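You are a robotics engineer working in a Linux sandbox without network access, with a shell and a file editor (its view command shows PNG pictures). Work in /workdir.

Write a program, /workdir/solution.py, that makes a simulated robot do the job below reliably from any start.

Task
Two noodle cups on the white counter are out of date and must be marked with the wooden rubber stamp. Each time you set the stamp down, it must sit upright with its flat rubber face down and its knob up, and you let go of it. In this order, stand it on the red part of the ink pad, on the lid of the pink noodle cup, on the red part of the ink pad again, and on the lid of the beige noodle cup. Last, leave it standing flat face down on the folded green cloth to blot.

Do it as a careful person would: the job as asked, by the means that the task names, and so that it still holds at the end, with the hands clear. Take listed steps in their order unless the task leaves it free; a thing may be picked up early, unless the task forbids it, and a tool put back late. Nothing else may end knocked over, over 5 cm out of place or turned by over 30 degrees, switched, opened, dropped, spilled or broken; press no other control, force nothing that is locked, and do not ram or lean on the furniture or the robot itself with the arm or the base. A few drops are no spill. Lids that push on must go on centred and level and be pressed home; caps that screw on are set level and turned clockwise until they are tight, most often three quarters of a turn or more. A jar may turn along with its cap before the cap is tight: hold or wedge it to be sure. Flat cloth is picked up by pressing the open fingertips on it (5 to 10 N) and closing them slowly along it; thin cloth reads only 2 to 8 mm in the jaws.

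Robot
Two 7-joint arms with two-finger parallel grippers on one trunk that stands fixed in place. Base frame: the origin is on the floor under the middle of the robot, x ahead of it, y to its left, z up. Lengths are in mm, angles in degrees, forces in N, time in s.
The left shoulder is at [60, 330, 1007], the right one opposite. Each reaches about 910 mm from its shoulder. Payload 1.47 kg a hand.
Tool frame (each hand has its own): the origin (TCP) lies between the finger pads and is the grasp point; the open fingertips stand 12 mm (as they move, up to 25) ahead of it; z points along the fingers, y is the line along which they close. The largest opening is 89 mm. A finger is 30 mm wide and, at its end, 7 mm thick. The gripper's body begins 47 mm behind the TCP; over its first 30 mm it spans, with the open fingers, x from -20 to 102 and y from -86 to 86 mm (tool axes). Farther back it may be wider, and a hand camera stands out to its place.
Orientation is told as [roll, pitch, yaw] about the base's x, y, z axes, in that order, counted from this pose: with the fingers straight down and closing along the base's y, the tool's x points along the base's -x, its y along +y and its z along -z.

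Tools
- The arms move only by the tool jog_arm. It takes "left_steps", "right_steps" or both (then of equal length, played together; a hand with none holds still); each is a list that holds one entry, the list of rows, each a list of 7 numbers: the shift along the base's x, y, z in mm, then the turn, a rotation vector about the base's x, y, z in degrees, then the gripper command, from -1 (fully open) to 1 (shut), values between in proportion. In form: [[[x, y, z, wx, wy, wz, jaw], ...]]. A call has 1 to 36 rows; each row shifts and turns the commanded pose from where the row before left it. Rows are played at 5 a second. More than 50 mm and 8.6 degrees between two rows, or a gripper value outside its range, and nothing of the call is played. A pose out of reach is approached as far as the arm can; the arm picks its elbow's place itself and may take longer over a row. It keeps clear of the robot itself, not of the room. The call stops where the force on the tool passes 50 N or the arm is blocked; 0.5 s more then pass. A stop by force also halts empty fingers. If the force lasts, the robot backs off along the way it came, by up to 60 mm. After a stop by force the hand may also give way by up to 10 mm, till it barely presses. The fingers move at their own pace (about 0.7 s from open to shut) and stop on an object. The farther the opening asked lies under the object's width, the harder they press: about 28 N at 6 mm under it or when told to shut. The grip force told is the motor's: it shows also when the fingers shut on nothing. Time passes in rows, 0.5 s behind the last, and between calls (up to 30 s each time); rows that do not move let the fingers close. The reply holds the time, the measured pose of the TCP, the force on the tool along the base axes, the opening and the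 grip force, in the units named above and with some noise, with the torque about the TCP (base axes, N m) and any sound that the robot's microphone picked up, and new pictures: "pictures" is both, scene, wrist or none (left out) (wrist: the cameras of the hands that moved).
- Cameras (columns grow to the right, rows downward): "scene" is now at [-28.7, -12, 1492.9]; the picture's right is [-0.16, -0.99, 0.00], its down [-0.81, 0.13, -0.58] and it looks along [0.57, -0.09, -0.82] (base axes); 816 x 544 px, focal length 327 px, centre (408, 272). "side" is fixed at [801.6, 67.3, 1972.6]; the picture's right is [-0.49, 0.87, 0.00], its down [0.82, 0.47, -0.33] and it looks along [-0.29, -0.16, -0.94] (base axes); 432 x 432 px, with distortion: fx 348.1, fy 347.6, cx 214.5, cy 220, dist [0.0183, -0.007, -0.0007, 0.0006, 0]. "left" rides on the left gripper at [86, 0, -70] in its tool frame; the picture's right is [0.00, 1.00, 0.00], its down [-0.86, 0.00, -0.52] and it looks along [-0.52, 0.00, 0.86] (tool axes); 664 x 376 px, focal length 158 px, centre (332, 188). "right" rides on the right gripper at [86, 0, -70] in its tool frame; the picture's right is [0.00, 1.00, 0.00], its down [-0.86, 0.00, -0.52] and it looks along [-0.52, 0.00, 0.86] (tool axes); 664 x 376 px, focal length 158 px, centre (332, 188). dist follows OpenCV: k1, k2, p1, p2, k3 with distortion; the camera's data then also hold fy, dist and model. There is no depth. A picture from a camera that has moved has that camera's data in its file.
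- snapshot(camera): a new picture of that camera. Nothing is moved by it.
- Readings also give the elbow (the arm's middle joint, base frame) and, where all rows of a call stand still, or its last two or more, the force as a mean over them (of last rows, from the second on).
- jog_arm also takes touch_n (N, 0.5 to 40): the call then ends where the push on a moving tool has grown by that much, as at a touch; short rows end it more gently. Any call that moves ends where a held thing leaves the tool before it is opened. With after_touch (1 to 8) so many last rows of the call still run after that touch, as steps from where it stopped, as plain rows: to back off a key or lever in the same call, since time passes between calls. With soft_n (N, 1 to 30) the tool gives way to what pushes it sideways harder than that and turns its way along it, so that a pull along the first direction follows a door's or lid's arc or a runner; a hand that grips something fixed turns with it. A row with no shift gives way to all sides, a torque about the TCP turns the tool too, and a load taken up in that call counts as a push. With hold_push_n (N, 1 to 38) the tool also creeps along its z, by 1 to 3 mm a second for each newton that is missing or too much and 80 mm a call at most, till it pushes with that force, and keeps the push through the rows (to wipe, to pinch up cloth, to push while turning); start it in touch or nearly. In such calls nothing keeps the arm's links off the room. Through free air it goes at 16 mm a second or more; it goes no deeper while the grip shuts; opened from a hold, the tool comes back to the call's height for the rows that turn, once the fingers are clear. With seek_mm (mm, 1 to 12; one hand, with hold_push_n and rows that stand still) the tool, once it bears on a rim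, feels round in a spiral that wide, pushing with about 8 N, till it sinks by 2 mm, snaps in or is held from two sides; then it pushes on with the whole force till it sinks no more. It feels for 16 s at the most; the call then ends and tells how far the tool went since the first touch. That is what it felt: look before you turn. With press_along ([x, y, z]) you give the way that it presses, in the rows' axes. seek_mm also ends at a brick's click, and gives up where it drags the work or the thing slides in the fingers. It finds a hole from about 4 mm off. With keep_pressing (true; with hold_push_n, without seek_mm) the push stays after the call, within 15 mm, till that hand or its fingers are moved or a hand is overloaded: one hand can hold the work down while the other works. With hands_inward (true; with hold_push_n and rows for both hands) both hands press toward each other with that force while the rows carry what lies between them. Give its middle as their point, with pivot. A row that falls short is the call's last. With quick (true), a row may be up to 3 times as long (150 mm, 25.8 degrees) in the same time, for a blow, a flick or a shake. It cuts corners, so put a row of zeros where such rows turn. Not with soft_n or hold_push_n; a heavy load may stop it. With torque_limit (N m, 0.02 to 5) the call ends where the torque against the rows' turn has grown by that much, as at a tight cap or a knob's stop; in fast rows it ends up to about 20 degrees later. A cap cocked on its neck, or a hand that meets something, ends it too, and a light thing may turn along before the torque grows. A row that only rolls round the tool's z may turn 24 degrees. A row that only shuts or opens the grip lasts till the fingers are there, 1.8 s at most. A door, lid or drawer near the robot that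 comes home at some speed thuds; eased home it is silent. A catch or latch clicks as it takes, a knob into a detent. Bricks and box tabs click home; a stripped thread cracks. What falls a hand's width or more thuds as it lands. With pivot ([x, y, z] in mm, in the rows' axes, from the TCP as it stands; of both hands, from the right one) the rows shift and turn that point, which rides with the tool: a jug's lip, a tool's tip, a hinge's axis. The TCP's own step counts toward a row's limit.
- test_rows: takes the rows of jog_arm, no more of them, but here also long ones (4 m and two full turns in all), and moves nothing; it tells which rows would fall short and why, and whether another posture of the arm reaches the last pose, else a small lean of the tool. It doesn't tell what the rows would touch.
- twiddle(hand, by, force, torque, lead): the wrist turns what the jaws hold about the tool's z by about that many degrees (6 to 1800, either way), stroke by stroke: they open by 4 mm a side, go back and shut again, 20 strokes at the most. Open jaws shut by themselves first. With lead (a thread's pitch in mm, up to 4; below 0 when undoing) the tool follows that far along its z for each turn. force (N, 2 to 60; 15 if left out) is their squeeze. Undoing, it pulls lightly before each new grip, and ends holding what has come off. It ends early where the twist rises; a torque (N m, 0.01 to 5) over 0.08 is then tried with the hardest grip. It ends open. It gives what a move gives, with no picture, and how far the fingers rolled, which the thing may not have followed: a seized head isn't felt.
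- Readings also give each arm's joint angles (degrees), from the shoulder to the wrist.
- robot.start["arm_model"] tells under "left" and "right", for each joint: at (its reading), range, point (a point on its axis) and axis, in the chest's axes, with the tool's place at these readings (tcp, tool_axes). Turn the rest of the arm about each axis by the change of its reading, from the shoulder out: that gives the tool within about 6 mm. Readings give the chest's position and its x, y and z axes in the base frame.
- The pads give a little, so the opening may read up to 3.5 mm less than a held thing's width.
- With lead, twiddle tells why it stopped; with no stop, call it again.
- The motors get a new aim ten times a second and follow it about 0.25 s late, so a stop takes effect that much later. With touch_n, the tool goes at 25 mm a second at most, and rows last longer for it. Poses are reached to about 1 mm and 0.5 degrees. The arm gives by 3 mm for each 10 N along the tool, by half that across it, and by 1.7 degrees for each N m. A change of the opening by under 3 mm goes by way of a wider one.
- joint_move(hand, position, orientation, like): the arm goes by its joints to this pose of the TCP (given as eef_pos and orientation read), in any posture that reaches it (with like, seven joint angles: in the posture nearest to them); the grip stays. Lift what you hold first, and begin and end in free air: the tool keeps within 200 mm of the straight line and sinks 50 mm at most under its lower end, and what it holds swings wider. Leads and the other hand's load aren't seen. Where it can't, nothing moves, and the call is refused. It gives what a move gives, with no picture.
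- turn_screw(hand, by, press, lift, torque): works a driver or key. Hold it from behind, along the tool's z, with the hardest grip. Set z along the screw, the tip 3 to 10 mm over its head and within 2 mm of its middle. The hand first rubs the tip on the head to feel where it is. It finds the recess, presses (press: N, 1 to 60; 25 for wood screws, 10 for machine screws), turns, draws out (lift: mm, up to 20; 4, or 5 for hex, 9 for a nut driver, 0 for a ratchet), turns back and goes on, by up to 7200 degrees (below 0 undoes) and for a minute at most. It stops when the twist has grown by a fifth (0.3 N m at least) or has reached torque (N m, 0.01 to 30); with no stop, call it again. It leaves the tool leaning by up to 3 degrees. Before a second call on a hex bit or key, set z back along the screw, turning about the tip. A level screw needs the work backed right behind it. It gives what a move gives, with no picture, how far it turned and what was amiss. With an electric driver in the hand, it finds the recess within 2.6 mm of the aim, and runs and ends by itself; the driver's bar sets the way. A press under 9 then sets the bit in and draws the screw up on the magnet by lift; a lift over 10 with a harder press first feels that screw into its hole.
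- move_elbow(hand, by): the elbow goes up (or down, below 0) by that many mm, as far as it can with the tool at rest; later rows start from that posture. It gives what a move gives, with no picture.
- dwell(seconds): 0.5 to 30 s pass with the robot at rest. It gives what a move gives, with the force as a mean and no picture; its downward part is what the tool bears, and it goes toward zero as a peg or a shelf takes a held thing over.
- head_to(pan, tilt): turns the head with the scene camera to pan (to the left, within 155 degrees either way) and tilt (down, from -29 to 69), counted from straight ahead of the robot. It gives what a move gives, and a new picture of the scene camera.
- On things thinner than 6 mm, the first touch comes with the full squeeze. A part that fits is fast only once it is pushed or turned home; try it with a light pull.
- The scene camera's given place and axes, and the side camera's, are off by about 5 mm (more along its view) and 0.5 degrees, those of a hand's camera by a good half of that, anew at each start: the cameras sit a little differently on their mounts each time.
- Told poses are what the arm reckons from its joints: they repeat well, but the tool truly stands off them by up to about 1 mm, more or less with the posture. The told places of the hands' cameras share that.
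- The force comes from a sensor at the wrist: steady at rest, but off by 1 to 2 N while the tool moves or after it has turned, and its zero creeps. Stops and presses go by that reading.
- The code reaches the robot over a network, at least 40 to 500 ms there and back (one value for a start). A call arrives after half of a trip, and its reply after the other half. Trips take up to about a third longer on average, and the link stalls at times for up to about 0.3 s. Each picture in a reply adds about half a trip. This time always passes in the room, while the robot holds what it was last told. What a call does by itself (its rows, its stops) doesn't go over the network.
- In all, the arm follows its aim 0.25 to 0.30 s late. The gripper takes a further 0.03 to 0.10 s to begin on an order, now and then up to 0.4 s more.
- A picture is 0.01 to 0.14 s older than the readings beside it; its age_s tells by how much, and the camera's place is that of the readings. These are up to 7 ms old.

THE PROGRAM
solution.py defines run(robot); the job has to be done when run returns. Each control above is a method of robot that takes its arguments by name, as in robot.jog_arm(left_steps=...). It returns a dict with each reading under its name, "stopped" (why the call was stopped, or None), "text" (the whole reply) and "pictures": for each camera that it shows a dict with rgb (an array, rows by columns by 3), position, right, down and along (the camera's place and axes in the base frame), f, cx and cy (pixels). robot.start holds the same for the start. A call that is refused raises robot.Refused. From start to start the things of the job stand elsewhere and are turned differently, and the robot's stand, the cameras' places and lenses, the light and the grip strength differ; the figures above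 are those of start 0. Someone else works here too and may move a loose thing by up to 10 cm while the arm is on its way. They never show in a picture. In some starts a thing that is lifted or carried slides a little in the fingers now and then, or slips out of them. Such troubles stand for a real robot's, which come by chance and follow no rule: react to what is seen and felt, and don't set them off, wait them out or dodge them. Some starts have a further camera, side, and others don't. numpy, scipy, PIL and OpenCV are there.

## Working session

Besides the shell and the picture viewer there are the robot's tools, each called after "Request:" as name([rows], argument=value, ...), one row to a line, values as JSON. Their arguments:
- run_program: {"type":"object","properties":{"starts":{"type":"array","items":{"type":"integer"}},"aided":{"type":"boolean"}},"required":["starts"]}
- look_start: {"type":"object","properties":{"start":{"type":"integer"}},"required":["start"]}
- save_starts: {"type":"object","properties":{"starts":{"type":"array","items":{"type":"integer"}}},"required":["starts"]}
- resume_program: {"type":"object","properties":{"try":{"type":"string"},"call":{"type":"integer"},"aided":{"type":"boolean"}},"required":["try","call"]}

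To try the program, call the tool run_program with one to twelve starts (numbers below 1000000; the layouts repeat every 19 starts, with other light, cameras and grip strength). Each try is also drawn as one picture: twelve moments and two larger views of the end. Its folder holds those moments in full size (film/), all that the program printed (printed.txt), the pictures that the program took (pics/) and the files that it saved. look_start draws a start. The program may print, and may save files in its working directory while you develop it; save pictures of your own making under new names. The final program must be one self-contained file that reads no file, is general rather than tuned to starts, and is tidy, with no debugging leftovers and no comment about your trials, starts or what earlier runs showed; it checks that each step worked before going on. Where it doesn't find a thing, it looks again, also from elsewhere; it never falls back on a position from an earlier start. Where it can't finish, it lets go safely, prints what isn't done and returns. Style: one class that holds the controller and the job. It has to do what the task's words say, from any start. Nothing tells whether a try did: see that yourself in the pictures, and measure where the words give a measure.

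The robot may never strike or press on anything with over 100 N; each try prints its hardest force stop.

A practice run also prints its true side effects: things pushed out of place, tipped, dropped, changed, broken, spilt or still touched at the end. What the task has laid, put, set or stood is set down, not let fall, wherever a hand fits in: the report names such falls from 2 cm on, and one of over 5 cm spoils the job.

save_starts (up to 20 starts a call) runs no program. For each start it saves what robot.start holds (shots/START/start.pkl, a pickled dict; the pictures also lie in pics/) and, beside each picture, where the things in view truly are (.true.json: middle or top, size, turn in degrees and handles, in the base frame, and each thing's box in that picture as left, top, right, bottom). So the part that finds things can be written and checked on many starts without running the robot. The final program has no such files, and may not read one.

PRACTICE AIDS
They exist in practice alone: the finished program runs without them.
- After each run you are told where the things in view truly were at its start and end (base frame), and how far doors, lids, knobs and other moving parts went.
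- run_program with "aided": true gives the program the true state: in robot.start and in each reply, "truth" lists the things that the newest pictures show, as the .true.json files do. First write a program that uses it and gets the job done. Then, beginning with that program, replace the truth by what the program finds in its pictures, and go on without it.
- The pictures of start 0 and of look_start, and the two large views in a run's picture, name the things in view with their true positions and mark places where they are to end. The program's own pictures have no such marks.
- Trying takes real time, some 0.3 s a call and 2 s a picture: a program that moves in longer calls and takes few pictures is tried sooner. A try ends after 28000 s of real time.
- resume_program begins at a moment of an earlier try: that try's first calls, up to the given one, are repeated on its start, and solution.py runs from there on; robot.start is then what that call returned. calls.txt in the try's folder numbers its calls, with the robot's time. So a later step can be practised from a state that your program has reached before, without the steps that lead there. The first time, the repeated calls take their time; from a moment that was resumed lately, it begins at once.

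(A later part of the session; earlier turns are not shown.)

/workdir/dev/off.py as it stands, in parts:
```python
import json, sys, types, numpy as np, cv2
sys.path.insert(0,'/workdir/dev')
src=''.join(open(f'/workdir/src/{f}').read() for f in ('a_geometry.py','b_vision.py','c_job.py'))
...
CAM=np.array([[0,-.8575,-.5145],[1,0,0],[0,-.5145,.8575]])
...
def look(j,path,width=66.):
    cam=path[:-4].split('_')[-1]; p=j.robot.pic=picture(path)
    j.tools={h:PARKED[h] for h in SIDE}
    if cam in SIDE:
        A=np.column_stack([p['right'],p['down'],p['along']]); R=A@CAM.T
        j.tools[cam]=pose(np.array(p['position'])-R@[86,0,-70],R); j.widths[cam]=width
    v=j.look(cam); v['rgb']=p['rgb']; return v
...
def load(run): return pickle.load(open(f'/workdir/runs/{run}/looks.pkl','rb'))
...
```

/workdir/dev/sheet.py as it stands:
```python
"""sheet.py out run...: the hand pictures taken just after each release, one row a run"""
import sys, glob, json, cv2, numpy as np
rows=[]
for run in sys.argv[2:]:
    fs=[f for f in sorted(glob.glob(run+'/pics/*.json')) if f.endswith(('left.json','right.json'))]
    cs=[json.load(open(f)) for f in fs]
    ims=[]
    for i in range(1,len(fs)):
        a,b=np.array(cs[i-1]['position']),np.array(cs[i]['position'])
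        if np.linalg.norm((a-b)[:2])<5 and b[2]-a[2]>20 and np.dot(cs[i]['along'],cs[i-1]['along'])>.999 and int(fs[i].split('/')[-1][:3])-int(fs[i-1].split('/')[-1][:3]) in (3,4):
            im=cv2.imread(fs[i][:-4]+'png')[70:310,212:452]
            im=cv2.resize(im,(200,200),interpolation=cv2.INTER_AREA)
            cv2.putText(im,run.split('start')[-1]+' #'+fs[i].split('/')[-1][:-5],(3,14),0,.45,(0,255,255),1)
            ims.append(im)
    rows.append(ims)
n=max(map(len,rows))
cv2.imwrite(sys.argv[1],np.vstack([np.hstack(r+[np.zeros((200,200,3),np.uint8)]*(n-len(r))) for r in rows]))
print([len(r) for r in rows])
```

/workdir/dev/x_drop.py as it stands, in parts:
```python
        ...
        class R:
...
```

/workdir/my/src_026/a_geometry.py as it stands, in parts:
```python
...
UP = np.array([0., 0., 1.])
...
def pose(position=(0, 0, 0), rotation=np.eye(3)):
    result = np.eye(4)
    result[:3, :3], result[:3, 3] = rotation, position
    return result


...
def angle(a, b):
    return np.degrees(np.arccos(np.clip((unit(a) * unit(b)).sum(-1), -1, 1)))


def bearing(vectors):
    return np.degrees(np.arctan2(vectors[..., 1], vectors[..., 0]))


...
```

Request:
run_program(starts=[143,144,145,146,147,148,149,150,151,152,154,155], aided=false)

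```text
start 143: the program ran to its end; ended at 166 s after 150 calls; force stops 0; side effects: none; picture: runs/033_start143/film.png
truly, at the start (base frame, mm): rubber stamp middle [717.0, 100.0, 839.0], turned -143.0 degrees; ink pad top [810.0, -94.0, 814.0], turned 83.0 degrees; prawn noodle cup middle [830.0, 70.0, 856.0], turned -90.0 degrees; mushroom noodle cup middle [804.0, -403.0, 856.0], turned 31.0 degrees; folded cleaning cloth middle [766.0, 253.0, 810.0], turned -71.0 degrees
truly, at the end (base frame, mm): rubber stamp middle [743.0, 235.0, 859.0], turned -55.0 degrees; ink pad top [810.0, -94.0, 814.0], turned 83.0 degrees; prawn noodle cup middle [830.0, 70.0, 856.0], turned -90.0 degrees; mushroom noodle cup middle [804.0, -403.0, 856.0], turned 31.0 degrees; folded cleaning cloth middle [766.0, 253.0, 810.0], turned -71.0 degrees
truly, parts that move: shop scale tare button slides from 0 (shut) to 2 (open) mm: -0 at the start, -0 to -0 on the way, -0 at the end; biscuit price key slides from 0 (shut) to 2 (open) mm: -0 at the start, -0 to -0 on the way, -0 at the end; rusk price key slides from 0 (shut) to 2 (open) mm: -0 at the start, -0 to -0 on the way, -0 at the end; sweets price key slides from 0 (shut) to 2 (open) mm: -0 at the start, -0 to -0 on the way, -0 at the end; print key slides from 0 (shut) to 2 (open) mm: -0 at the start, -0 to -0 on the way, -0 at the end; left counter drawer slides from 0 (shut) to 380 (open) mm: 0 at the start, 0 to 0 on the way, 0 at the end; printer lid turns from 0 (shut) to 105 (open) degrees: -0 at the start, -0 to -0 on the way, -0 at the end; right counter drawer slides from 0 (shut) to 380 (open) mm: 0 at the start, 0 to 0 on the way, 0 at the end
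Both cups are stamped and the stamp stands on the cloth.

start 144: the program ran to its end; ended at 182 s after 154 calls; force stops 0; side effects: none; picture: runs/033_start144/film.png
truly, at the start (base frame, mm): rubber stamp middle [637.0, -96.0, 839.0], turned 45.0 degrees; ink pad top [530.0, -179.0, 814.0], turned -178.0 degrees; prawn noodle cup middle [638.0, 61.0, 856.0], turned 49.0 degrees; mushroom noodle cup middle [694.0, -516.0, 856.0], turned -108.0 degrees; folded cleaning cloth middle [662.0, 319.0, 810.0], turned 44.0 degrees; ink pad middle [531.0, -215.0, 808.0], turned -178.0 degrees
truly, at the end (base frame, mm): rubber stamp middle [663.0, 317.0, 859.0], turned -29.0 degrees; ink pad top [530.0, -179.0, 814.0], turned -178.0 degrees; prawn noodle cup middle [638.0, 61.0, 856.0], turned 49.0 degrees; mushroom noodle cup middle [694.0, -516.0, 856.0], turned -108.0 degrees; folded cleaning cloth middle [662.0, 319.0, 810.0], turned 44.0 degrees; scan key middle [665.0, 560.0, 829.0], slid to -0.0 (shut 0.0, open 2.0); price checker middle [680.0, 560.0, 814.0], turned -90.0 degrees
truly, parts that move: scan key slides from 0 (shut) to 2 (open) mm: -0 at the start, -0 to -0 on the way, -0 at the end; print key slides from 0 (shut) to 2 (open) mm: -0 at the start, -0 to -0 on the way, -0 at the end; sweets price key slides from 0 (shut) to 2 (open) mm: -0 at the start, -0 to -0 on the way, -0 at the end; rusk price key slides from 0 (shut) to 2 (open) mm: -0 at the start, -0 to -0 on the way, -0 at the end; biscuit price key slides from 0 (shut) to 2 (open) mm: -0 at the start, -0 to -0 on the way, -0 at the end; printer lid turns from 0 (shut) to 105 (open) degrees: -0 at the start, -0 to -0 on the way, -0 at the end; left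 counter drawer slides from 0 (shut) to 380 (open) mm: 0 at the start, 0 to 0 on the way, 0 at the end; shop scale tare button slides from 0 (shut) to 2 (open) mm: -0 at the start, -0 to -0 on the way, -0 at the end
Both cups are stamped and the stamp stands on the cloth.

start 145: the program ran to its end; ended at 162 s after 147 calls; force stops 0; side effects: none; picture: runs/033_start145/film.png
truly, at the start (base frame, mm): rubber stamp middle [514.0, -87.0, 839.0], turned -26.0 degrees; ink pad top [713.0, -78.0, 814.0], turned 68.0 degrees; prawn noodle cup middle [662.0, 111.0, 856.0], turned 7.0 degrees; mushroom noodle cup middle [564.0, -252.0, 856.0], turned 110.0 degrees; folded cleaning cloth middle [564.0, 323.0, 810.0], turned -68.0 degrees
truly, at the end (base frame, mm): rubber stamp middle [566.0, 323.0, 859.0], turned -53.0 degrees; ink pad top [713.0, -78.0, 814.0], turned 68.0 degrees; prawn noodle cup middle [662.0, 111.0, 856.0], turned 7.0 degrees; mushroom noodle cup middle [564.0, -252.0, 856.0], turned 110.0 degrees; folded cleaning cloth middle [564.0, 323.0, 810.0], turned -68.0 degrees; scan key middle [665.0, 560.0, 829.0], slid to -0.0 (shut 0.0, open 2.0); price checker middle [680.0, 560.0, 814.0], turned -90.0 degrees
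truly, parts that move: scan key slides from 0 (shut) to 2 (open) mm: -0 at the start, -0 to -0 on the way, -0 at the end; left counter drawer slides from 0 (shut) to 380 (open) mm: 0 at the start, 0 to 0 on the way, 0 at the end; sweets price key slides from 0 (shut) to 2 (open) mm: -0 at the start, -0 to -0 on the way, -0 at the end; rusk price key slides from 0 (shut) to 2 (open) mm: -0 at the start, -0 to -0 on the way, -0 at the end; print key slides from 0 (shut) to 2 (open) mm: -0 at the start, -0 to -0 on the way, -0 at the end; biscuit price key slides from 0 (shut) to 2 (open) mm: -0 at the start, -0 to -0 on the way, -0 at the end; shop scale tare button slides from 0 (shut) to 2 (open) mm: -0 at the start, -0 to -0 on the way, -0 at the end; printer lid turns from 0 (shut) to 105 (open) degrees: -0 at the start, -0 to -0 on the way, -0 at the end
Both cups are stamped and the stamp stands on the cloth.

start 146: the program ran to its end; ended at 174 s after 151 calls; force stops 0; side effects: none; picture: runs/033_start146/film.png
truly, at the start (base frame, mm): rubber stamp middle [615.0, 20.0, 839.0], turned -49.0 degrees; ink pad top [629.0, -95.0, 814.0], turned -99.0 degrees; prawn noodle cup middle [771.0, 113.0, 856.0], turned -105.0 degrees; mushroom noodle cup middle [654.0, -453.0, 856.0], turned -94.0 degrees; folded cleaning cloth middle [649.0, 338.0, 810.0], turned 31.0 degrees; ink pad middle [665.0, -100.0, 808.0], turned -99.0 degrees
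truly, at the end (base frame, mm): rubber stamp middle [630.0, 315.0, 859.0], turned -44.0 degrees; ink pad top [629.0, -95.0, 814.0], turned -99.0 degrees; prawn noodle cup middle [771.0, 113.0, 856.0], turned -105.0 degrees; mushroom noodle cup middle [654.0, -453.0, 856.0], turned -94.0 degrees; folded cleaning cloth middle [649.0, 338.0, 810.0], turned 31.0 degrees
truly, parts that move: left counter drawer slides from 0 (shut) to 380 (open) mm: 0 at the start, 0 to 0 on the way, 0 at the end; biscuit price key slides from 0 (shut) to 2 (open) mm: -0 at the start, -0 to -0 on the way, -0 at the end; rusk price key slides from 0 (shut) to 2 (open) mm: -0 at the start, -0 to -0 on the way, -0 at the end; sweets price key slides from 0 (shut) to 2 (open) mm: -0 at the start, -0 to -0 on the way, -0 at the end; print key slides from 0 (shut) to 2 (open) mm: -0 at the start, -0 to -0 on the way, -0 at the end; shop scale tare button slides from 0 (shut) to 2 (open) mm: -0 at the start, -0 to -0 on the way, -0 at the end; printer lid turns from 0 (shut) to 105 (open) degrees: -0 at the start, -0 to -0 on the way, -0 at the end; right counter drawer slides from 0 (shut) to 380 (open) mm: 0 at the start, 0 to 0 on the way, 0 at the end
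Both cups are stamped and the stamp stands on the cloth.

start 147: the program ran to its end; ended at 225 s after 189 calls; force stops 0; side effects: none; picture: runs/033_start147/film.png
truly, at the start (base frame, mm): rubber stamp middle [565.0, 111.0, 839.0], turned 84.0 degrees; ink pad top [549.0, -21.0, 814.0], turned -145.0 degrees; prawn noodle cup middle [703.0, 145.0, 856.0], turned -166.0 degrees; mushroom noodle cup middle [593.0, -437.0, 856.0], turned -8.0 degrees; folded cleaning cloth middle [555.0, 384.0, 810.0], turned 40.0 degrees; ink pad middle [570.0, -51.0, 808.0], turned -145.0 degrees
truly, at the end (base frame, mm): rubber stamp middle [551.0, 385.0, 859.0], turned 98.0 degrees; ink pad top [549.0, -21.0, 814.0], turned -145.0 degrees; prawn noodle cup middle [703.0, 145.0, 856.0], turned -166.0 degrees; mushroom noodle cup middle [593.0, -437.0, 856.0], turned -8.0 degrees; folded cleaning cloth middle [555.0, 384.0, 810.0], turned 40.0 degrees; scan key middle [665.0, 610.0, 829.0], slid to -0.0 (shut 0.0, open 2.0)
truly, parts that move: scan key slides from 0 (shut) to 2 (open) mm: -0 at the start, -0 to -0 on the way, -0 at the end; biscuit price key slides from 0 (shut) to 2 (open) mm: -0 at the start, -0 to -0 on the way, -0 at the end; rusk price key slides from 0 (shut) to 2 (open) mm: -0 at the start, -0 to -0 on the way, -0 at the end; sweets price key slides from 0 (shut) to 2 (open) mm: -0 at the start, -0 to -0 on the way, -0 at the end; shop scale tare button slides from 0 (shut) to 2 (open) mm: -0 at the start, -0 to -0 on the way, -0 at the end; print key slides from 0 (shut) to 2 (open) mm: -0 at the start, -0 to -0 on the way, -0 at the end; left counter drawer slides from 0 (shut) to 380 (open) mm: 0 at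 the start, 0 to 0 on the way, 0 at the end; printer lid turns from 0 (shut) to 105 (open) degrees: -0 at the start, -0 to -0 on the way, -0 at the end
On the way to the beige cup: the stamp slipped out of the fingers.
Both cups are stamped and the stamp stands on the cloth.

start 148: the program ran to its end; ended at 216 s after 175 calls; force stops 0; side effects: none; picture: runs/033_start148/film.png
truly, at the start (base frame, mm): rubber stamp middle [646.0, 206.0, 839.0], turned 23.0 degrees; ink pad top [699.0, -123.0, 814.0], turned 13.0 degrees; prawn noodle cup middle [711.0, 95.0, 856.0], turned -90.0 degrees; mushroom noodle cup middle [690.0, -330.0, 856.0], turned 9.0 degrees; folded cleaning cloth middle [633.0, 384.0, 810.0], turned -45.0 degrees
truly, at the end (base frame, mm): rubber stamp middle [614.0, 359.0, 859.0], turned -23.0 degrees; ink pad top [699.0, -123.0, 814.0], turned 13.0 degrees; prawn noodle cup middle [711.0, 95.0, 856.0], turned -90.0 degrees; mushroom noodle cup middle [690.0, -330.0, 856.0], turned 9.0 degrees; folded cleaning cloth middle [633.0, 384.0, 810.0], turned -45.0 degrees
truly, parts that move: shop scale tare button slides from 0 (shut) to 2 (open) mm: -0 at the start, -0 to -0 on the way, -0 at the end; biscuit price key slides from 0 (shut) to 2 (open) mm: -0 at the start, -0 to -0 on the way, -0 at the end; left counter drawer slides from 0 (shut) to 380 (open) mm: 0 at the start, 0 to 0 on the way, 0 at the end; rusk price key slides from 0 (shut) to 2 (open) mm: -0 at the start, -0 to -0 on the way, -0 at the end; sweets price key slides from 0 (shut) to 2 (open) mm: -0 at the start, -0 to -0 on the way, -0 at the end; print key slides from 0 (shut) to 2 (open) mm: -0 at the start, -0 to -0 on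 the way, -0 at the end; scan key slides from 0 (shut) to 2 (open) mm: -0 at the start, -0 to -0 on the way, -0 at the end; printer lid turns from 0 (shut) to 105 (open) degrees: -0 at the start, -0 to -0 on the way, -0 at the end
On the way to the ink pad: the pink cup has been moved.
On the way to the ink pad: the beige cup has been moved.
On the way to the pink cup: the beige cup has been moved.
On the way to the ink pad: the beige cup has been moved.
On the way to the cloth: the beige cup has been moved.
Both cups are stamped and the stamp stands on the cloth.

start 149: the program ran to its end; ended at 217 s after 184 calls; force stops 0; side effects: none; picture: runs/033_start149/film.png
truly, at the start (base frame, mm): rubber stamp middle [493.0, 22.0, 839.0], turned 60.0 degrees; ink pad top [523.0, -238.0, 814.0], turned -2.0 degrees; prawn noodle cup middle [730.0, 70.0, 856.0], turned -90.0 degrees; mushroom noodle cup middle [697.0, -259.0, 856.0], turned 129.0 degrees; folded cleaning cloth middle [660.0, 267.0, 810.0], turned 90.0 degrees; ink pad middle [525.0, -202.0, 808.0], turned -2.0 degrees
truly, at the end (base frame, mm): rubber stamp middle [659.0, 267.0, 859.0], turned -15.0 degrees; ink pad top [523.0, -238.0, 814.0], turned -2.0 degrees; prawn noodle cup middle [730.0, 70.0, 856.0], turned -90.0 degrees; mushroom noodle cup middle [697.0, -259.0, 856.0], turned 129.0 degrees; folded cleaning cloth middle [660.0, 267.0, 810.0], turned 90.0 degrees; scan key middle [665.0, 560.0, 829.0], slid to -0.0 (shut 0.0, open 2.0); ink pad middle [525.0, -202.0, 808.0], turned -2.0 degrees; price checker middle [680.0, 560.0, 814.0], turned -90.0 degrees
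truly, parts that move: scan key slides from 0 (shut) to 2 (open) mm: -0 at the start, -0 to -0 on the way, -0 at the end; left counter drawer slides from 0 (shut) to 380 (open) mm: 0 at the start, 0 to 0 on the way, 0 at the end; shop scale tare button slides from 0 (shut) to 2 (open) mm: -0 at the start, -0 to -0 on the way, -0 at the end; biscuit price key slides from 0 (shut) to 2 (open) mm: -0 at the start, -0 to -0 on the way, -0 at the end; rusk price key slides from 0 (shut) to 2 (open) mm: -0 at the start, -0 to -0 on the way, -0 at the end; sweets price key slides from 0 (shut) to 2 (open) mm: -0 at the start, -0 to -0 on the way, -0 at the end; print key slides from 0 (shut) to 2 (open) mm: -0 at the start, -0 to -0 on the way, -0 at the end; printer lid turns from 0 (shut) to 105 (open) degrees: -0 at the start, -0 to -0 on the way, -0 at the end
On the way to the cloth: the stamp slipped out of the fingers.
Both cups are stamped and the stamp stands on the cloth.

start 150: the program ran to its end; ended at 314 s after 211 calls; force stops 0; side effects: stamp tipped; stamp on the floor; picture: runs/033_start150/film.png
truly, at the start (base frame, mm): rubber stamp middle [607.0, -61.0, 839.0], turned 174.0 degrees; ink pad top [752.0, -62.0, 814.0], turned -124.0 degrees; prawn noodle cup middle [801.0, 120.0, 856.0], turned -2.0 degrees; mushroom noodle cup middle [714.0, -388.0, 856.0], turned -179.0 degrees; folded cleaning cloth middle [670.0, 388.0, 810.0], turned -10.0 degrees
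truly, at the end (base frame, mm): rubber stamp middle [296.0, -98.0, 16.0], turned 64.0 degrees; ink pad top [752.0, -62.0, 814.0], turned -124.0 degrees; prawn noodle cup middle [801.0, 120.0, 856.0], turned -2.0 degrees; mushroom noodle cup middle [714.0, -388.0, 856.0], turned -179.0 degrees; folded cleaning cloth middle [670.0, 388.0, 810.0], turned -10.0 degrees
truly, parts that move: left counter drawer slides from 0 (shut) to 380 (open) mm: 0 at the start, 0 to 0 on the way, 0 at the end; sweets price key slides from 0 (shut) to 2 (open) mm: -0 at the start, -0 to -0 on the way, -0 at the end; print key slides from 0 (shut) to 2 (open) mm: -0 at the start, -0 to -0 on the way, -0 at the end; rusk price key slides from 0 (shut) to 2 (open) mm: -0 at the start, -0 to -0 on the way, -0 at the end; biscuit price key slides from 0 (shut) to 2 (open) mm: -0 at the start, -0 to -0 on the way, -0 at the end; shop scale tare button slides from 0 (shut) to 2 (open) mm: -0 at the start, -0 to -0 on the way, -0 at the end; printer lid turns from 0 (shut) to 105 (open) degrees: -0 at the start, -0 to -0 on the way, -0 at the end; right counter drawer slides from 0 (shut) to 380 (open) mm: 0 at the start, 0 to 0 on the way, 0 at the end
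On the way to the cloth: the stamp slipped out of the fingers.
Stopped: the stamp is not to be found within reach. Not done: standing the stamp on the cloth

start 151: the program ran to its end; ended at 244 s after 197 calls; force stops 0; side effects: none; picture: runs/033_start151/film.png
truly, at the start (base frame, mm): rubber stamp middle [562.0, 71.0, 839.0], turned -133.0 degrees; ink pad top [626.0, -192.0, 814.0], turned 16.0 degrees; prawn noodle cup middle [780.0, 20.0, 856.0], turned -90.0 degrees; mushroom noodle cup middle [621.0, -376.0, 856.0], turned -76.0 degrees; folded cleaning cloth middle [729.0, 297.0, 810.0], turned 108.0 degrees; ink pad middle [616.0, -157.0, 808.0], turned 16.0 degrees
truly, at the end (base frame, mm): rubber stamp middle [729.0, 298.0, 859.0], turned 129.0 degrees; ink pad top [626.0, -192.0, 814.0], turned 16.0 degrees; prawn noodle cup middle [780.0, 20.0, 856.0], turned -90.0 degrees; mushroom noodle cup middle [621.0, -376.0, 856.0], turned -76.0 degrees; folded cleaning cloth middle [729.0, 297.0, 810.0], turned 108.0 degrees
truly, parts that move: shop scale tare button slides from 0 (shut) to 2 (open) mm: -0 at the start, -0 to -0 on the way, -0 at the end; biscuit price key slides from 0 (shut) to 2 (open) mm: -0 at the start, -0 to -0 on the way, -0 at the end; rusk price key slides from 0 (shut) to 2 (open) mm: -0 at the start, -0 to -0 on the way, -0 at the end; sweets price key slides from 0 (shut) to 2 (open) mm: -0 at the start, -0 to -0 on the way, -0 at the end; left counter drawer slides from 0 (shut) to 380 (open) mm: 0 at the start, 0 to 0 on the way, 0 at the end; print key slides from 0 (shut) to 2 (open) mm: -0 at the start, -0 to -0 on the way, -0 at the end; printer lid turns from 0 (shut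) to 105 (open) degrees: -0 at the start, -0 to -0 on the way, -0 at the end; scan key slides from 0 (shut) to 2 (open) mm: -0 at the start, -0 to -0 on the way, -0 at the end
On the way to the cloth: the stamp slipped out of the fingers.
Both cups are stamped and the stamp stands on the cloth.

start 152: the program ran to its end; ended at 191 s after 151 calls; force stops 0; side effects: none; picture: runs/033_start152/film.png
truly, at the start (base frame, mm): rubber stamp middle [495.0, 17.0, 839.0], turned -78.0 degrees; ink pad top [673.0, -124.0, 814.0], turned -50.0 degrees; prawn noodle cup middle [730.0, 70.0, 856.0], turned -90.0 degrees; mushroom noodle cup middle [650.0, -488.0, 856.0], turned 131.0 degrees; folded cleaning cloth middle [593.0, 312.0, 810.0], turned 146.0 degrees
truly, at the end (base frame, mm): rubber stamp middle [593.0, 311.0, 859.0], turned -40.0 degrees; ink pad top [673.0, -124.0, 814.0], turned -50.0 degrees; prawn noodle cup middle [730.0, 70.0, 856.0], turned -90.0 degrees; mushroom noodle cup middle [650.0, -488.0, 856.0], turned 131.0 degrees; folded cleaning cloth middle [593.0, 312.0, 810.0], turned 146.0 degrees; scan key middle [665.0, 560.0, 829.0], slid to -0.0 (shut 0.0, open 2.0); price checker middle [680.0, 560.0, 814.0], turned -90.0 degrees
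truly, parts that move: scan key slides from 0 (shut) to 2 (open) mm: -0 at the start, -0 to -0 on the way, -0 at the end; left counter drawer slides from 0 (shut) to 380 (open) mm: 0 at the start, 0 to 0 on the way, 0 at the end; shop scale tare button slides from 0 (shut) to 2 (open) mm: -0 at the start, -0 to -0 on the way, -0 at the end; biscuit price key slides from 0 (shut) to 2 (open) mm: -0 at the start, -0 to -0 on the way, -0 at the end; rusk price key slides from 0 (shut) to 2 (open) mm: -0 at the start, -0 to -0 on the way, -0 at the end; sweets price key slides from 0 (shut) to 2 (open) mm: -0 at the start, -0 to -0 on the way, -0 at the end; print key slides from 0 (shut) to 2 (open) mm: -0 at the start, -0 to -0 on the way, -0 at the end; printer lid turns from 0 (shut) to 105 (open) degrees: -0 at the start, -0 to -0 on the way, -0 at the end
Both cups are stamped and the stamp stands on the cloth.

start 154: the program ran to its end; ended at 185 s after 151 calls; force stops 0; side effects: none; picture: runs/033_start154/film.png
truly, at the start (base frame, mm): rubber stamp middle [642.0, 79.0, 839.0], turned -16.0 degrees; ink pad top [752.0, -146.0, 814.0], turned 67.0 degrees; prawn noodle cup middle [768.0, 44.0, 856.0], turned 87.0 degrees; mushroom noodle cup middle [660.0, -358.0, 856.0], turned 110.0 degrees; folded cleaning cloth middle [708.0, 318.0, 810.0], turned -162.0 degrees
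truly, at the end (base frame, mm): rubber stamp middle [680.0, 299.0, 859.0], turned 121.0 degrees; ink pad top [752.0, -146.0, 814.0], turned 67.0 degrees; prawn noodle cup middle [768.0, 44.0, 856.0], turned 87.0 degrees; mushroom noodle cup middle [660.0, -358.0, 856.0], turned 110.0 degrees; folded cleaning cloth middle [708.0, 318.0, 810.0], turned -162.0 degrees
truly, parts that move: biscuit price key slides from 0 (shut) to 2 (open) mm: -0 at the start, -0 to -0 on the way, -0 at the end; shop scale tare button slides from 0 (shut) to 2 (open) mm: -0 at the start, -0 to -0 on the way, -0 at the end; rusk price key slides from 0 (shut) to 2 (open) mm: -0 at the start, -0 to -0 on the way, -0 at the end; sweets price key slides from 0 (shut) to 2 (open) mm: -0 at the start, -0 to -0 on the way, -0 at the end; print key slides from 0 (shut) to 2 (open) mm: -0 at the start, -0 to -0 on the way, -0 at the end; left counter drawer slides from 0 (shut) to 380 (open) mm: 0 at the start, 0 to 0 on the way, 0 at the end; printer lid turns from 0 (shut) to 105 (open) degrees: -0 at the start, -0 to -0 on the way, -0 at the end; right counter drawer slides from 0 (shut) to 380 (open) mm: 0 at the start, 0 to 0 on the way, 0 at the end
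On the way to the cloth: the right hand did not reach its aim.
Both cups are stamped and the stamp stands on the cloth.

start 155: the program ran to its end; ended at 199 s after 150 calls; force stops 0; side effects: none; picture: runs/033_start155/film.png
truly, at the start (base frame, mm): rubber stamp middle [749.0, -106.0, 839.0], turned -161.0 degrees; ink pad top [557.0, -167.0, 814.0], turned -131.0 degrees; prawn noodle cup middle [719.0, 36.0, 856.0], turned 60.0 degrees; mushroom noodle cup middle [687.0, -432.0, 856.0], turned 87.0 degrees; folded cleaning cloth middle [741.0, 307.0, 810.0], turned 152.0 degrees; ink pad middle [584.0, -191.0, 808.0], turned -131.0 degrees
truly, at the end (base frame, mm): rubber stamp middle [715.0, 283.0, 859.0], turned -64.0 degrees; ink pad top [557.0, -167.0, 814.0], turned -131.0 degrees; prawn noodle cup middle [719.0, 36.0, 856.0], turned 59.0 degrees; mushroom noodle cup middle [687.0, -432.0, 856.0], turned 87.0 degrees; folded cleaning cloth middle [741.0, 307.0, 810.0], turned 152.0 degrees
truly, parts that move: print key slides from 0 (shut) to 2 (open) mm: -0 at the start, -0 to -0 on the way, -0 at the end; sweets price key slides from 0 (shut) to 2 (open) mm: -0 at the start, -0 to -0 on the way, -0 at the end; rusk price key slides from 0 (shut) to 2 (open) mm: -0 at the start, -0 to -0 on the way, -0 at the end; biscuit price key slides from 0 (shut) to 2 (open) mm: -0 at the start, -0 to -0 on the way, -0 at the end; shop scale tare button slides from 0 (shut) to 2 (open) mm: -0 at the start, -0 to -0 on the way, -0 at the end; printer lid turns from 0 (shut) to 105 (open) degrees: -0 at the start, -0 to -0 on the way, -0 at the end; left counter drawer slides from 0 (shut) to 380 (open) mm: 0 at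 the start, 0 to 0 on the way, 0 at the end; right counter drawer slides from 0 (shut) to 380 (open) mm: 0 at the start, 0 to 0 on the way, 0 at the end
Both cups are stamped and the stamp stands on the cloth.
```

```bash
cd /workdir && cp solution.py my/solution_033.py && cp -r src my/src_033; python3 dev/sheet.py my/sheet033.png runs/033_start*
```

```text
[5, 5, 5, 5, 5, 7, 5, 4, 5, 5, 5, 5]
```

View /workdir/my/sheet033.png

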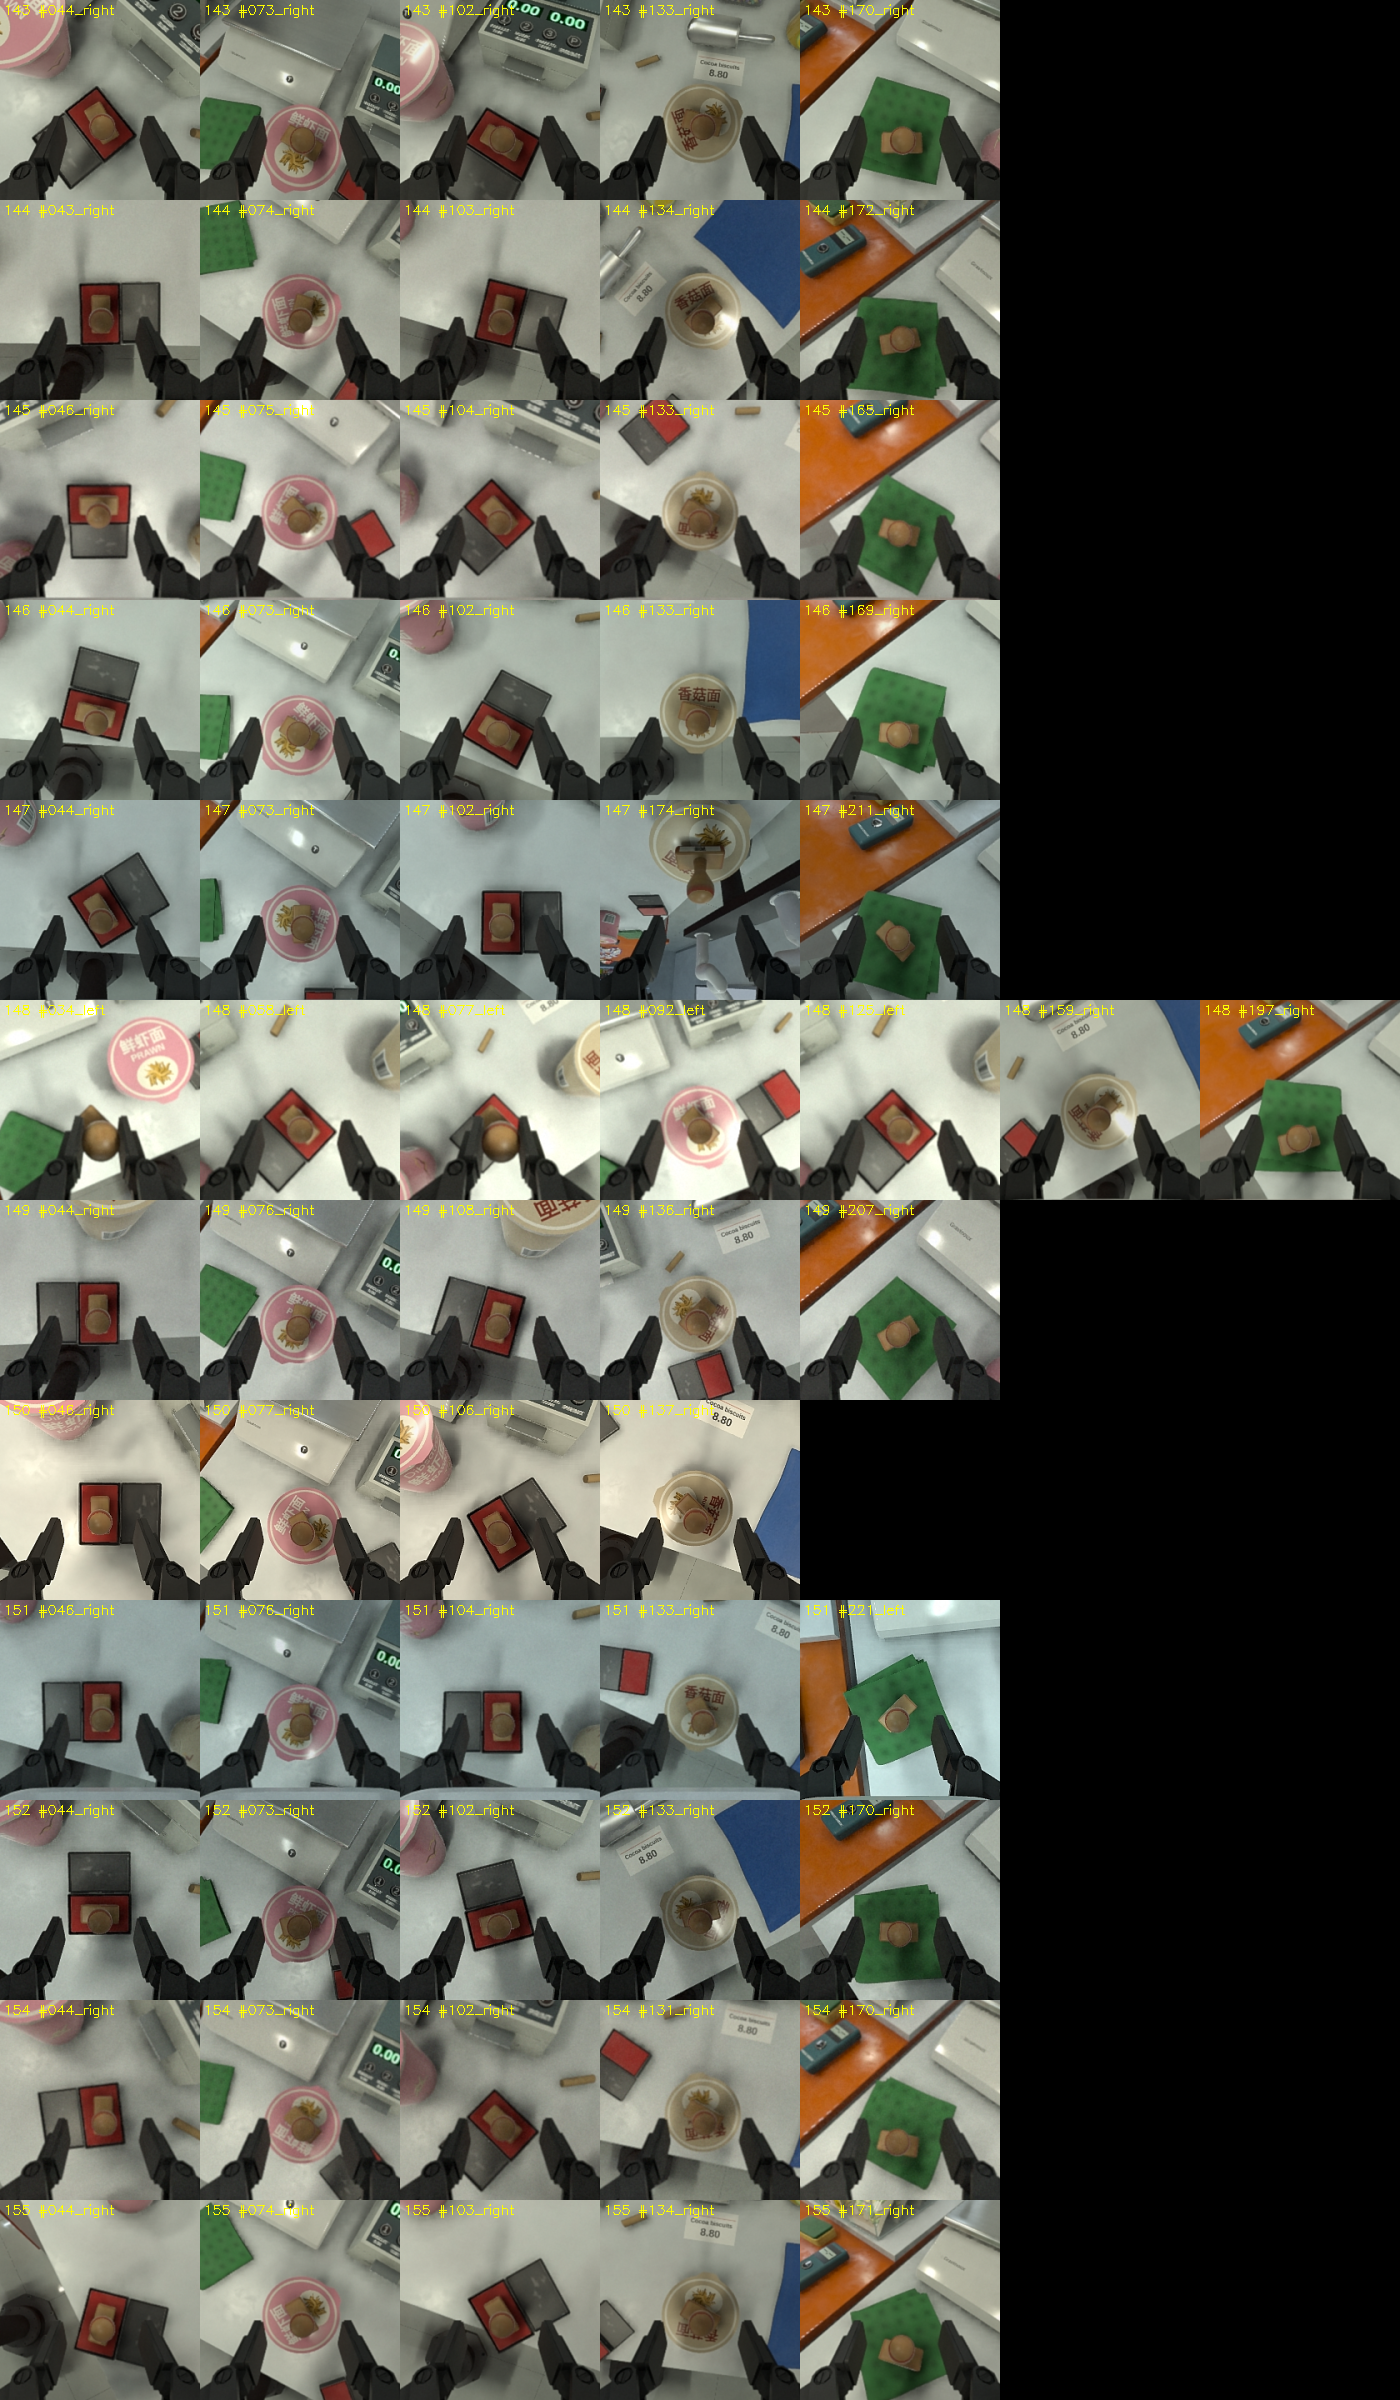

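View /workdir/runs/033_start150/film.png

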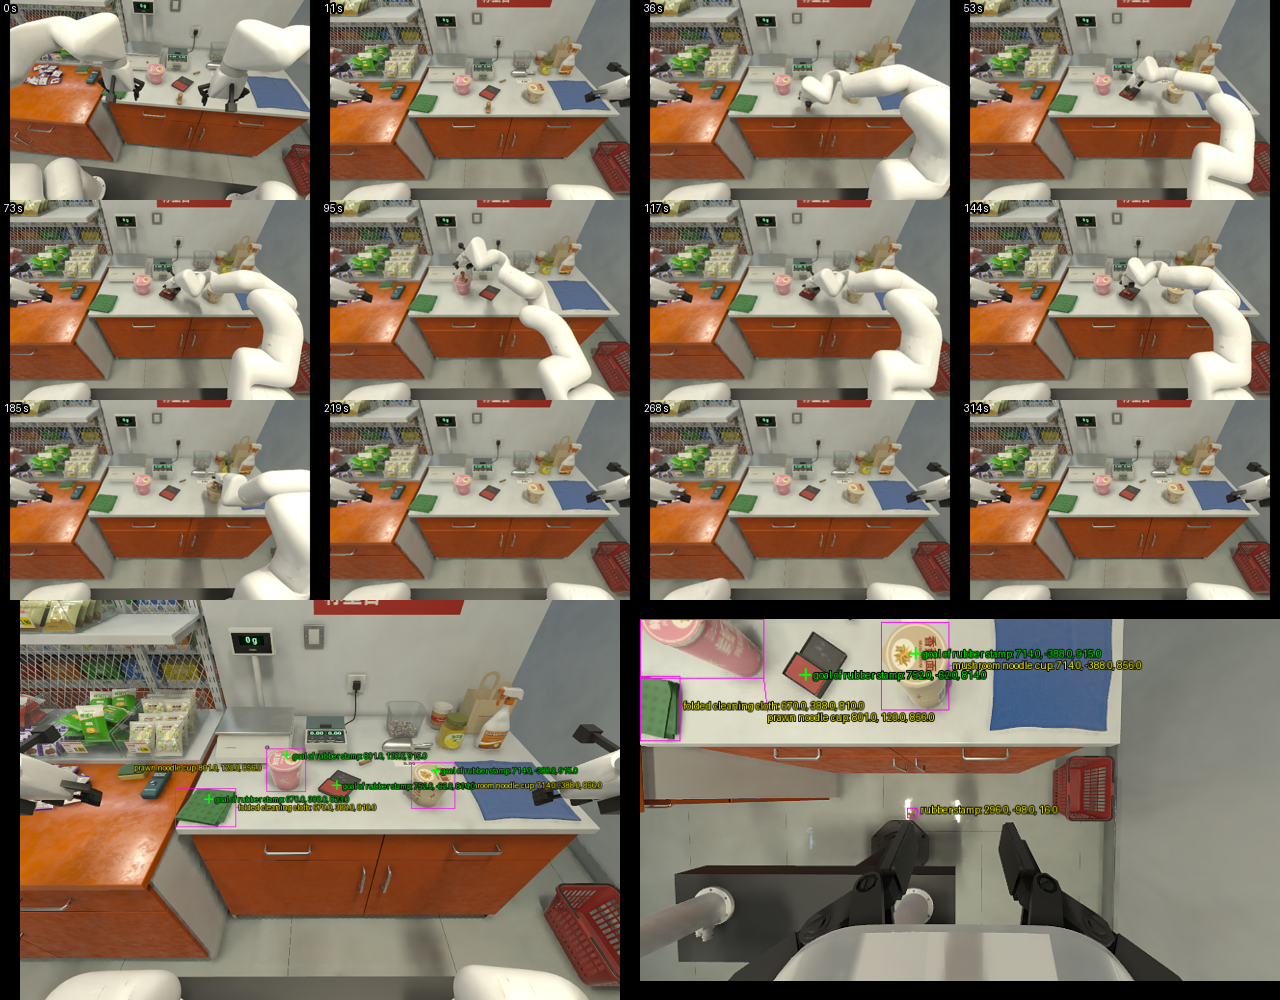

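```bash
cd /workdir && cat > dev/path.py <<'E'
"""path.py run first last: tool poses at the hand pictures, and a montage"""
import sys,glob; sys.path.insert(0,'/workdir/dev')
from off import *
run,a,b=sys.argv[1],int(sys.argv[2]),int(sys.argv[3]); ims=[]
for f in sorted(glob.glob(f'/workdir/runs/{run}/pics/*.json')):
    n=int(f.split('/')[-1][:3])
    if not a<=n<=b: continue
    p=json.load(open(f)); A=np.column_stack([p['right'],p['down'],p['along']]); R=A@CAM.T
    t=pose(np.array(p['position'])-R@[86,0,-70],R)
    if 'scene' not in f and 'side' not in f: print(f.split('/')[-1],t[:3,3].round(),'tilt',angle(t[:3,2],-UP).round(),'head',bearing(t[:3,2]).round(),'cam',t[2,0].round(1))
    im=cv2.resize(cv2.imread(f[:-4]+'png'),(498,282)); cv2.putText(im,f.split('/')[-1][:-5],(3,15),0,.5,(0,255,255),1); ims.append(im)
ims=ims[:9]
while len(ims)%3: ims.append(ims[0]*0)
cv2.imwrite('/workdir/my/a.png',np.vstack([np.hstack(ims[i:i+3]) for i in range(0,len(ims),3)]))
E
for r in "033_start147 105 135" "033_start149 138 170" "033_start151 135 168" "033_start150 138 166"; do echo $r; python3 dev/path.py $r; done; grep -n dwell runs/033_start{147,149,150,151}/calls.txt;  sed -n '118,140p' runs/033_start150/calls.txt | tr '\n' ';'
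```

```text
033_start147 105 135
106_right.json [542. -20. 937.] tilt 28.0 head 5.0 cam 0.5
110_right.json [543. -20. 884.] tilt 28.0 head 4.0 cam 0.5
117_right.json [542. -20. 904.] tilt 28.0 head 3.0 cam 0.5
119_right.json [ 589. -146.  904.] tilt 28.0 head 7.0 cam 0.5
122_right.json [ 700. -293.  920.] tilt 27.0 head 13.0 cam 0.5
128_right.json [ 675. -366. 1032.] tilt 28.0 head 16.0 cam 0.5
134_right.json [ 545. -292. 1036.] tilt 30.0 head 4.0 cam 0.5
033_start149 138 170
149_left.json [ 693. -251. 1031.] tilt 52.0 head -67.0 cam 0.8
153_left.json [ 694. -249.  979.] tilt 52.0 head -66.0 cam 0.8
160_left.json [ 694. -248.  999.] tilt 52.0 head -65.0 cam 0.8
162_left.json [ 638. -120.  998.] tilt 52.0 head -50.0 cam 0.8
164_left.json [567.  31. 900.] tilt 52.0 head -33.0 cam 0.8
170_left.json [ 590.  182. 1030.] tilt 52.0 head -16.0 cam 0.8
033_start151 135 168
136_right.json [ 613. -376. 1033.] tilt 52.0 head -7.0 cam 0.8
140_right.json [ 613. -376.  979.] tilt 52.0 head -6.0 cam 0.8
148_right.json [ 613. -376. 1014.] tilt 28.0 head -5.0 cam 0.5
150_right.json [ 742. -248.  997.] tilt 33.0 head 7.0 cam 0.5
156_right.json [ 791. -170. 1033.] tilt 35.0 head 14.0 cam 0.6
160_right.json [ 681. -136. 1035.] tilt 30.0 head 17.0 cam 0.5
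163_right.json [ 741. -169. 1052.] tilt 17.0 head 18.0 cam 0.3
166_right.json [ 748. -114.  915.] tilt 30.0 head 17.0 cam 0.5
033_start150 138 166
141_right.json [ 703. -389. 1032.] tilt 60.0 head -9.0 cam 0.9
144_right.json [ 704. -387.  977.] tilt 60.0 head -9.0 cam 0.9
153_right.json [ 704. -388. 1009.] tilt 28.0 head -5.0 cam 0.5
155_right.json [ 748. -257.  999.] tilt 33.0 head 8.0 cam 0.5
158_right.json [ 731. -104.  904.] tilt 40.0 head 20.0 cam 0.6
160_right.json [656.  49. 903.] tilt 47.0 head 32.0 cam 0.7
166_right.json [ 609.  186. 1031.] tilt 53.0 head 40.0 cam 0.8
runs/033_start147/calls.txt:107:107 123.7 s dwell
runs/033_start149/calls.txt:145:145 164.0 s dwell
runs/033_start150/calls.txt:137:137 205.8 s dwell
runs/033_start151/calls.txt:133:133 157.6 s dwell
118 175.0 s snapshot;119 176.8 s jog_arm;120 179.9 s jog_arm;121 180.3 s snapshot;122 182.0 s jog_arm;123 183.6 s jog_arm;124 185.3 s jog_arm;125 185.7 s snapshot;126 186.5 s test_rows;127 188.7 s jog_arm;128 189.2 s test_rows;129 189.6 s snapshot;130 192.5 s jog_arm;131 192.9 s snapshot;132 196.5 s jog_arm;133 196.9 s snapshot;134 200.1 s jog_arm;135 200.5 s snapshot;136 203.4 s jog_arm;137 205.8 s dwell;138 207.6 s jog_arm;139 210.2 s jog_arm;140 210.6 s snapshot;
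```

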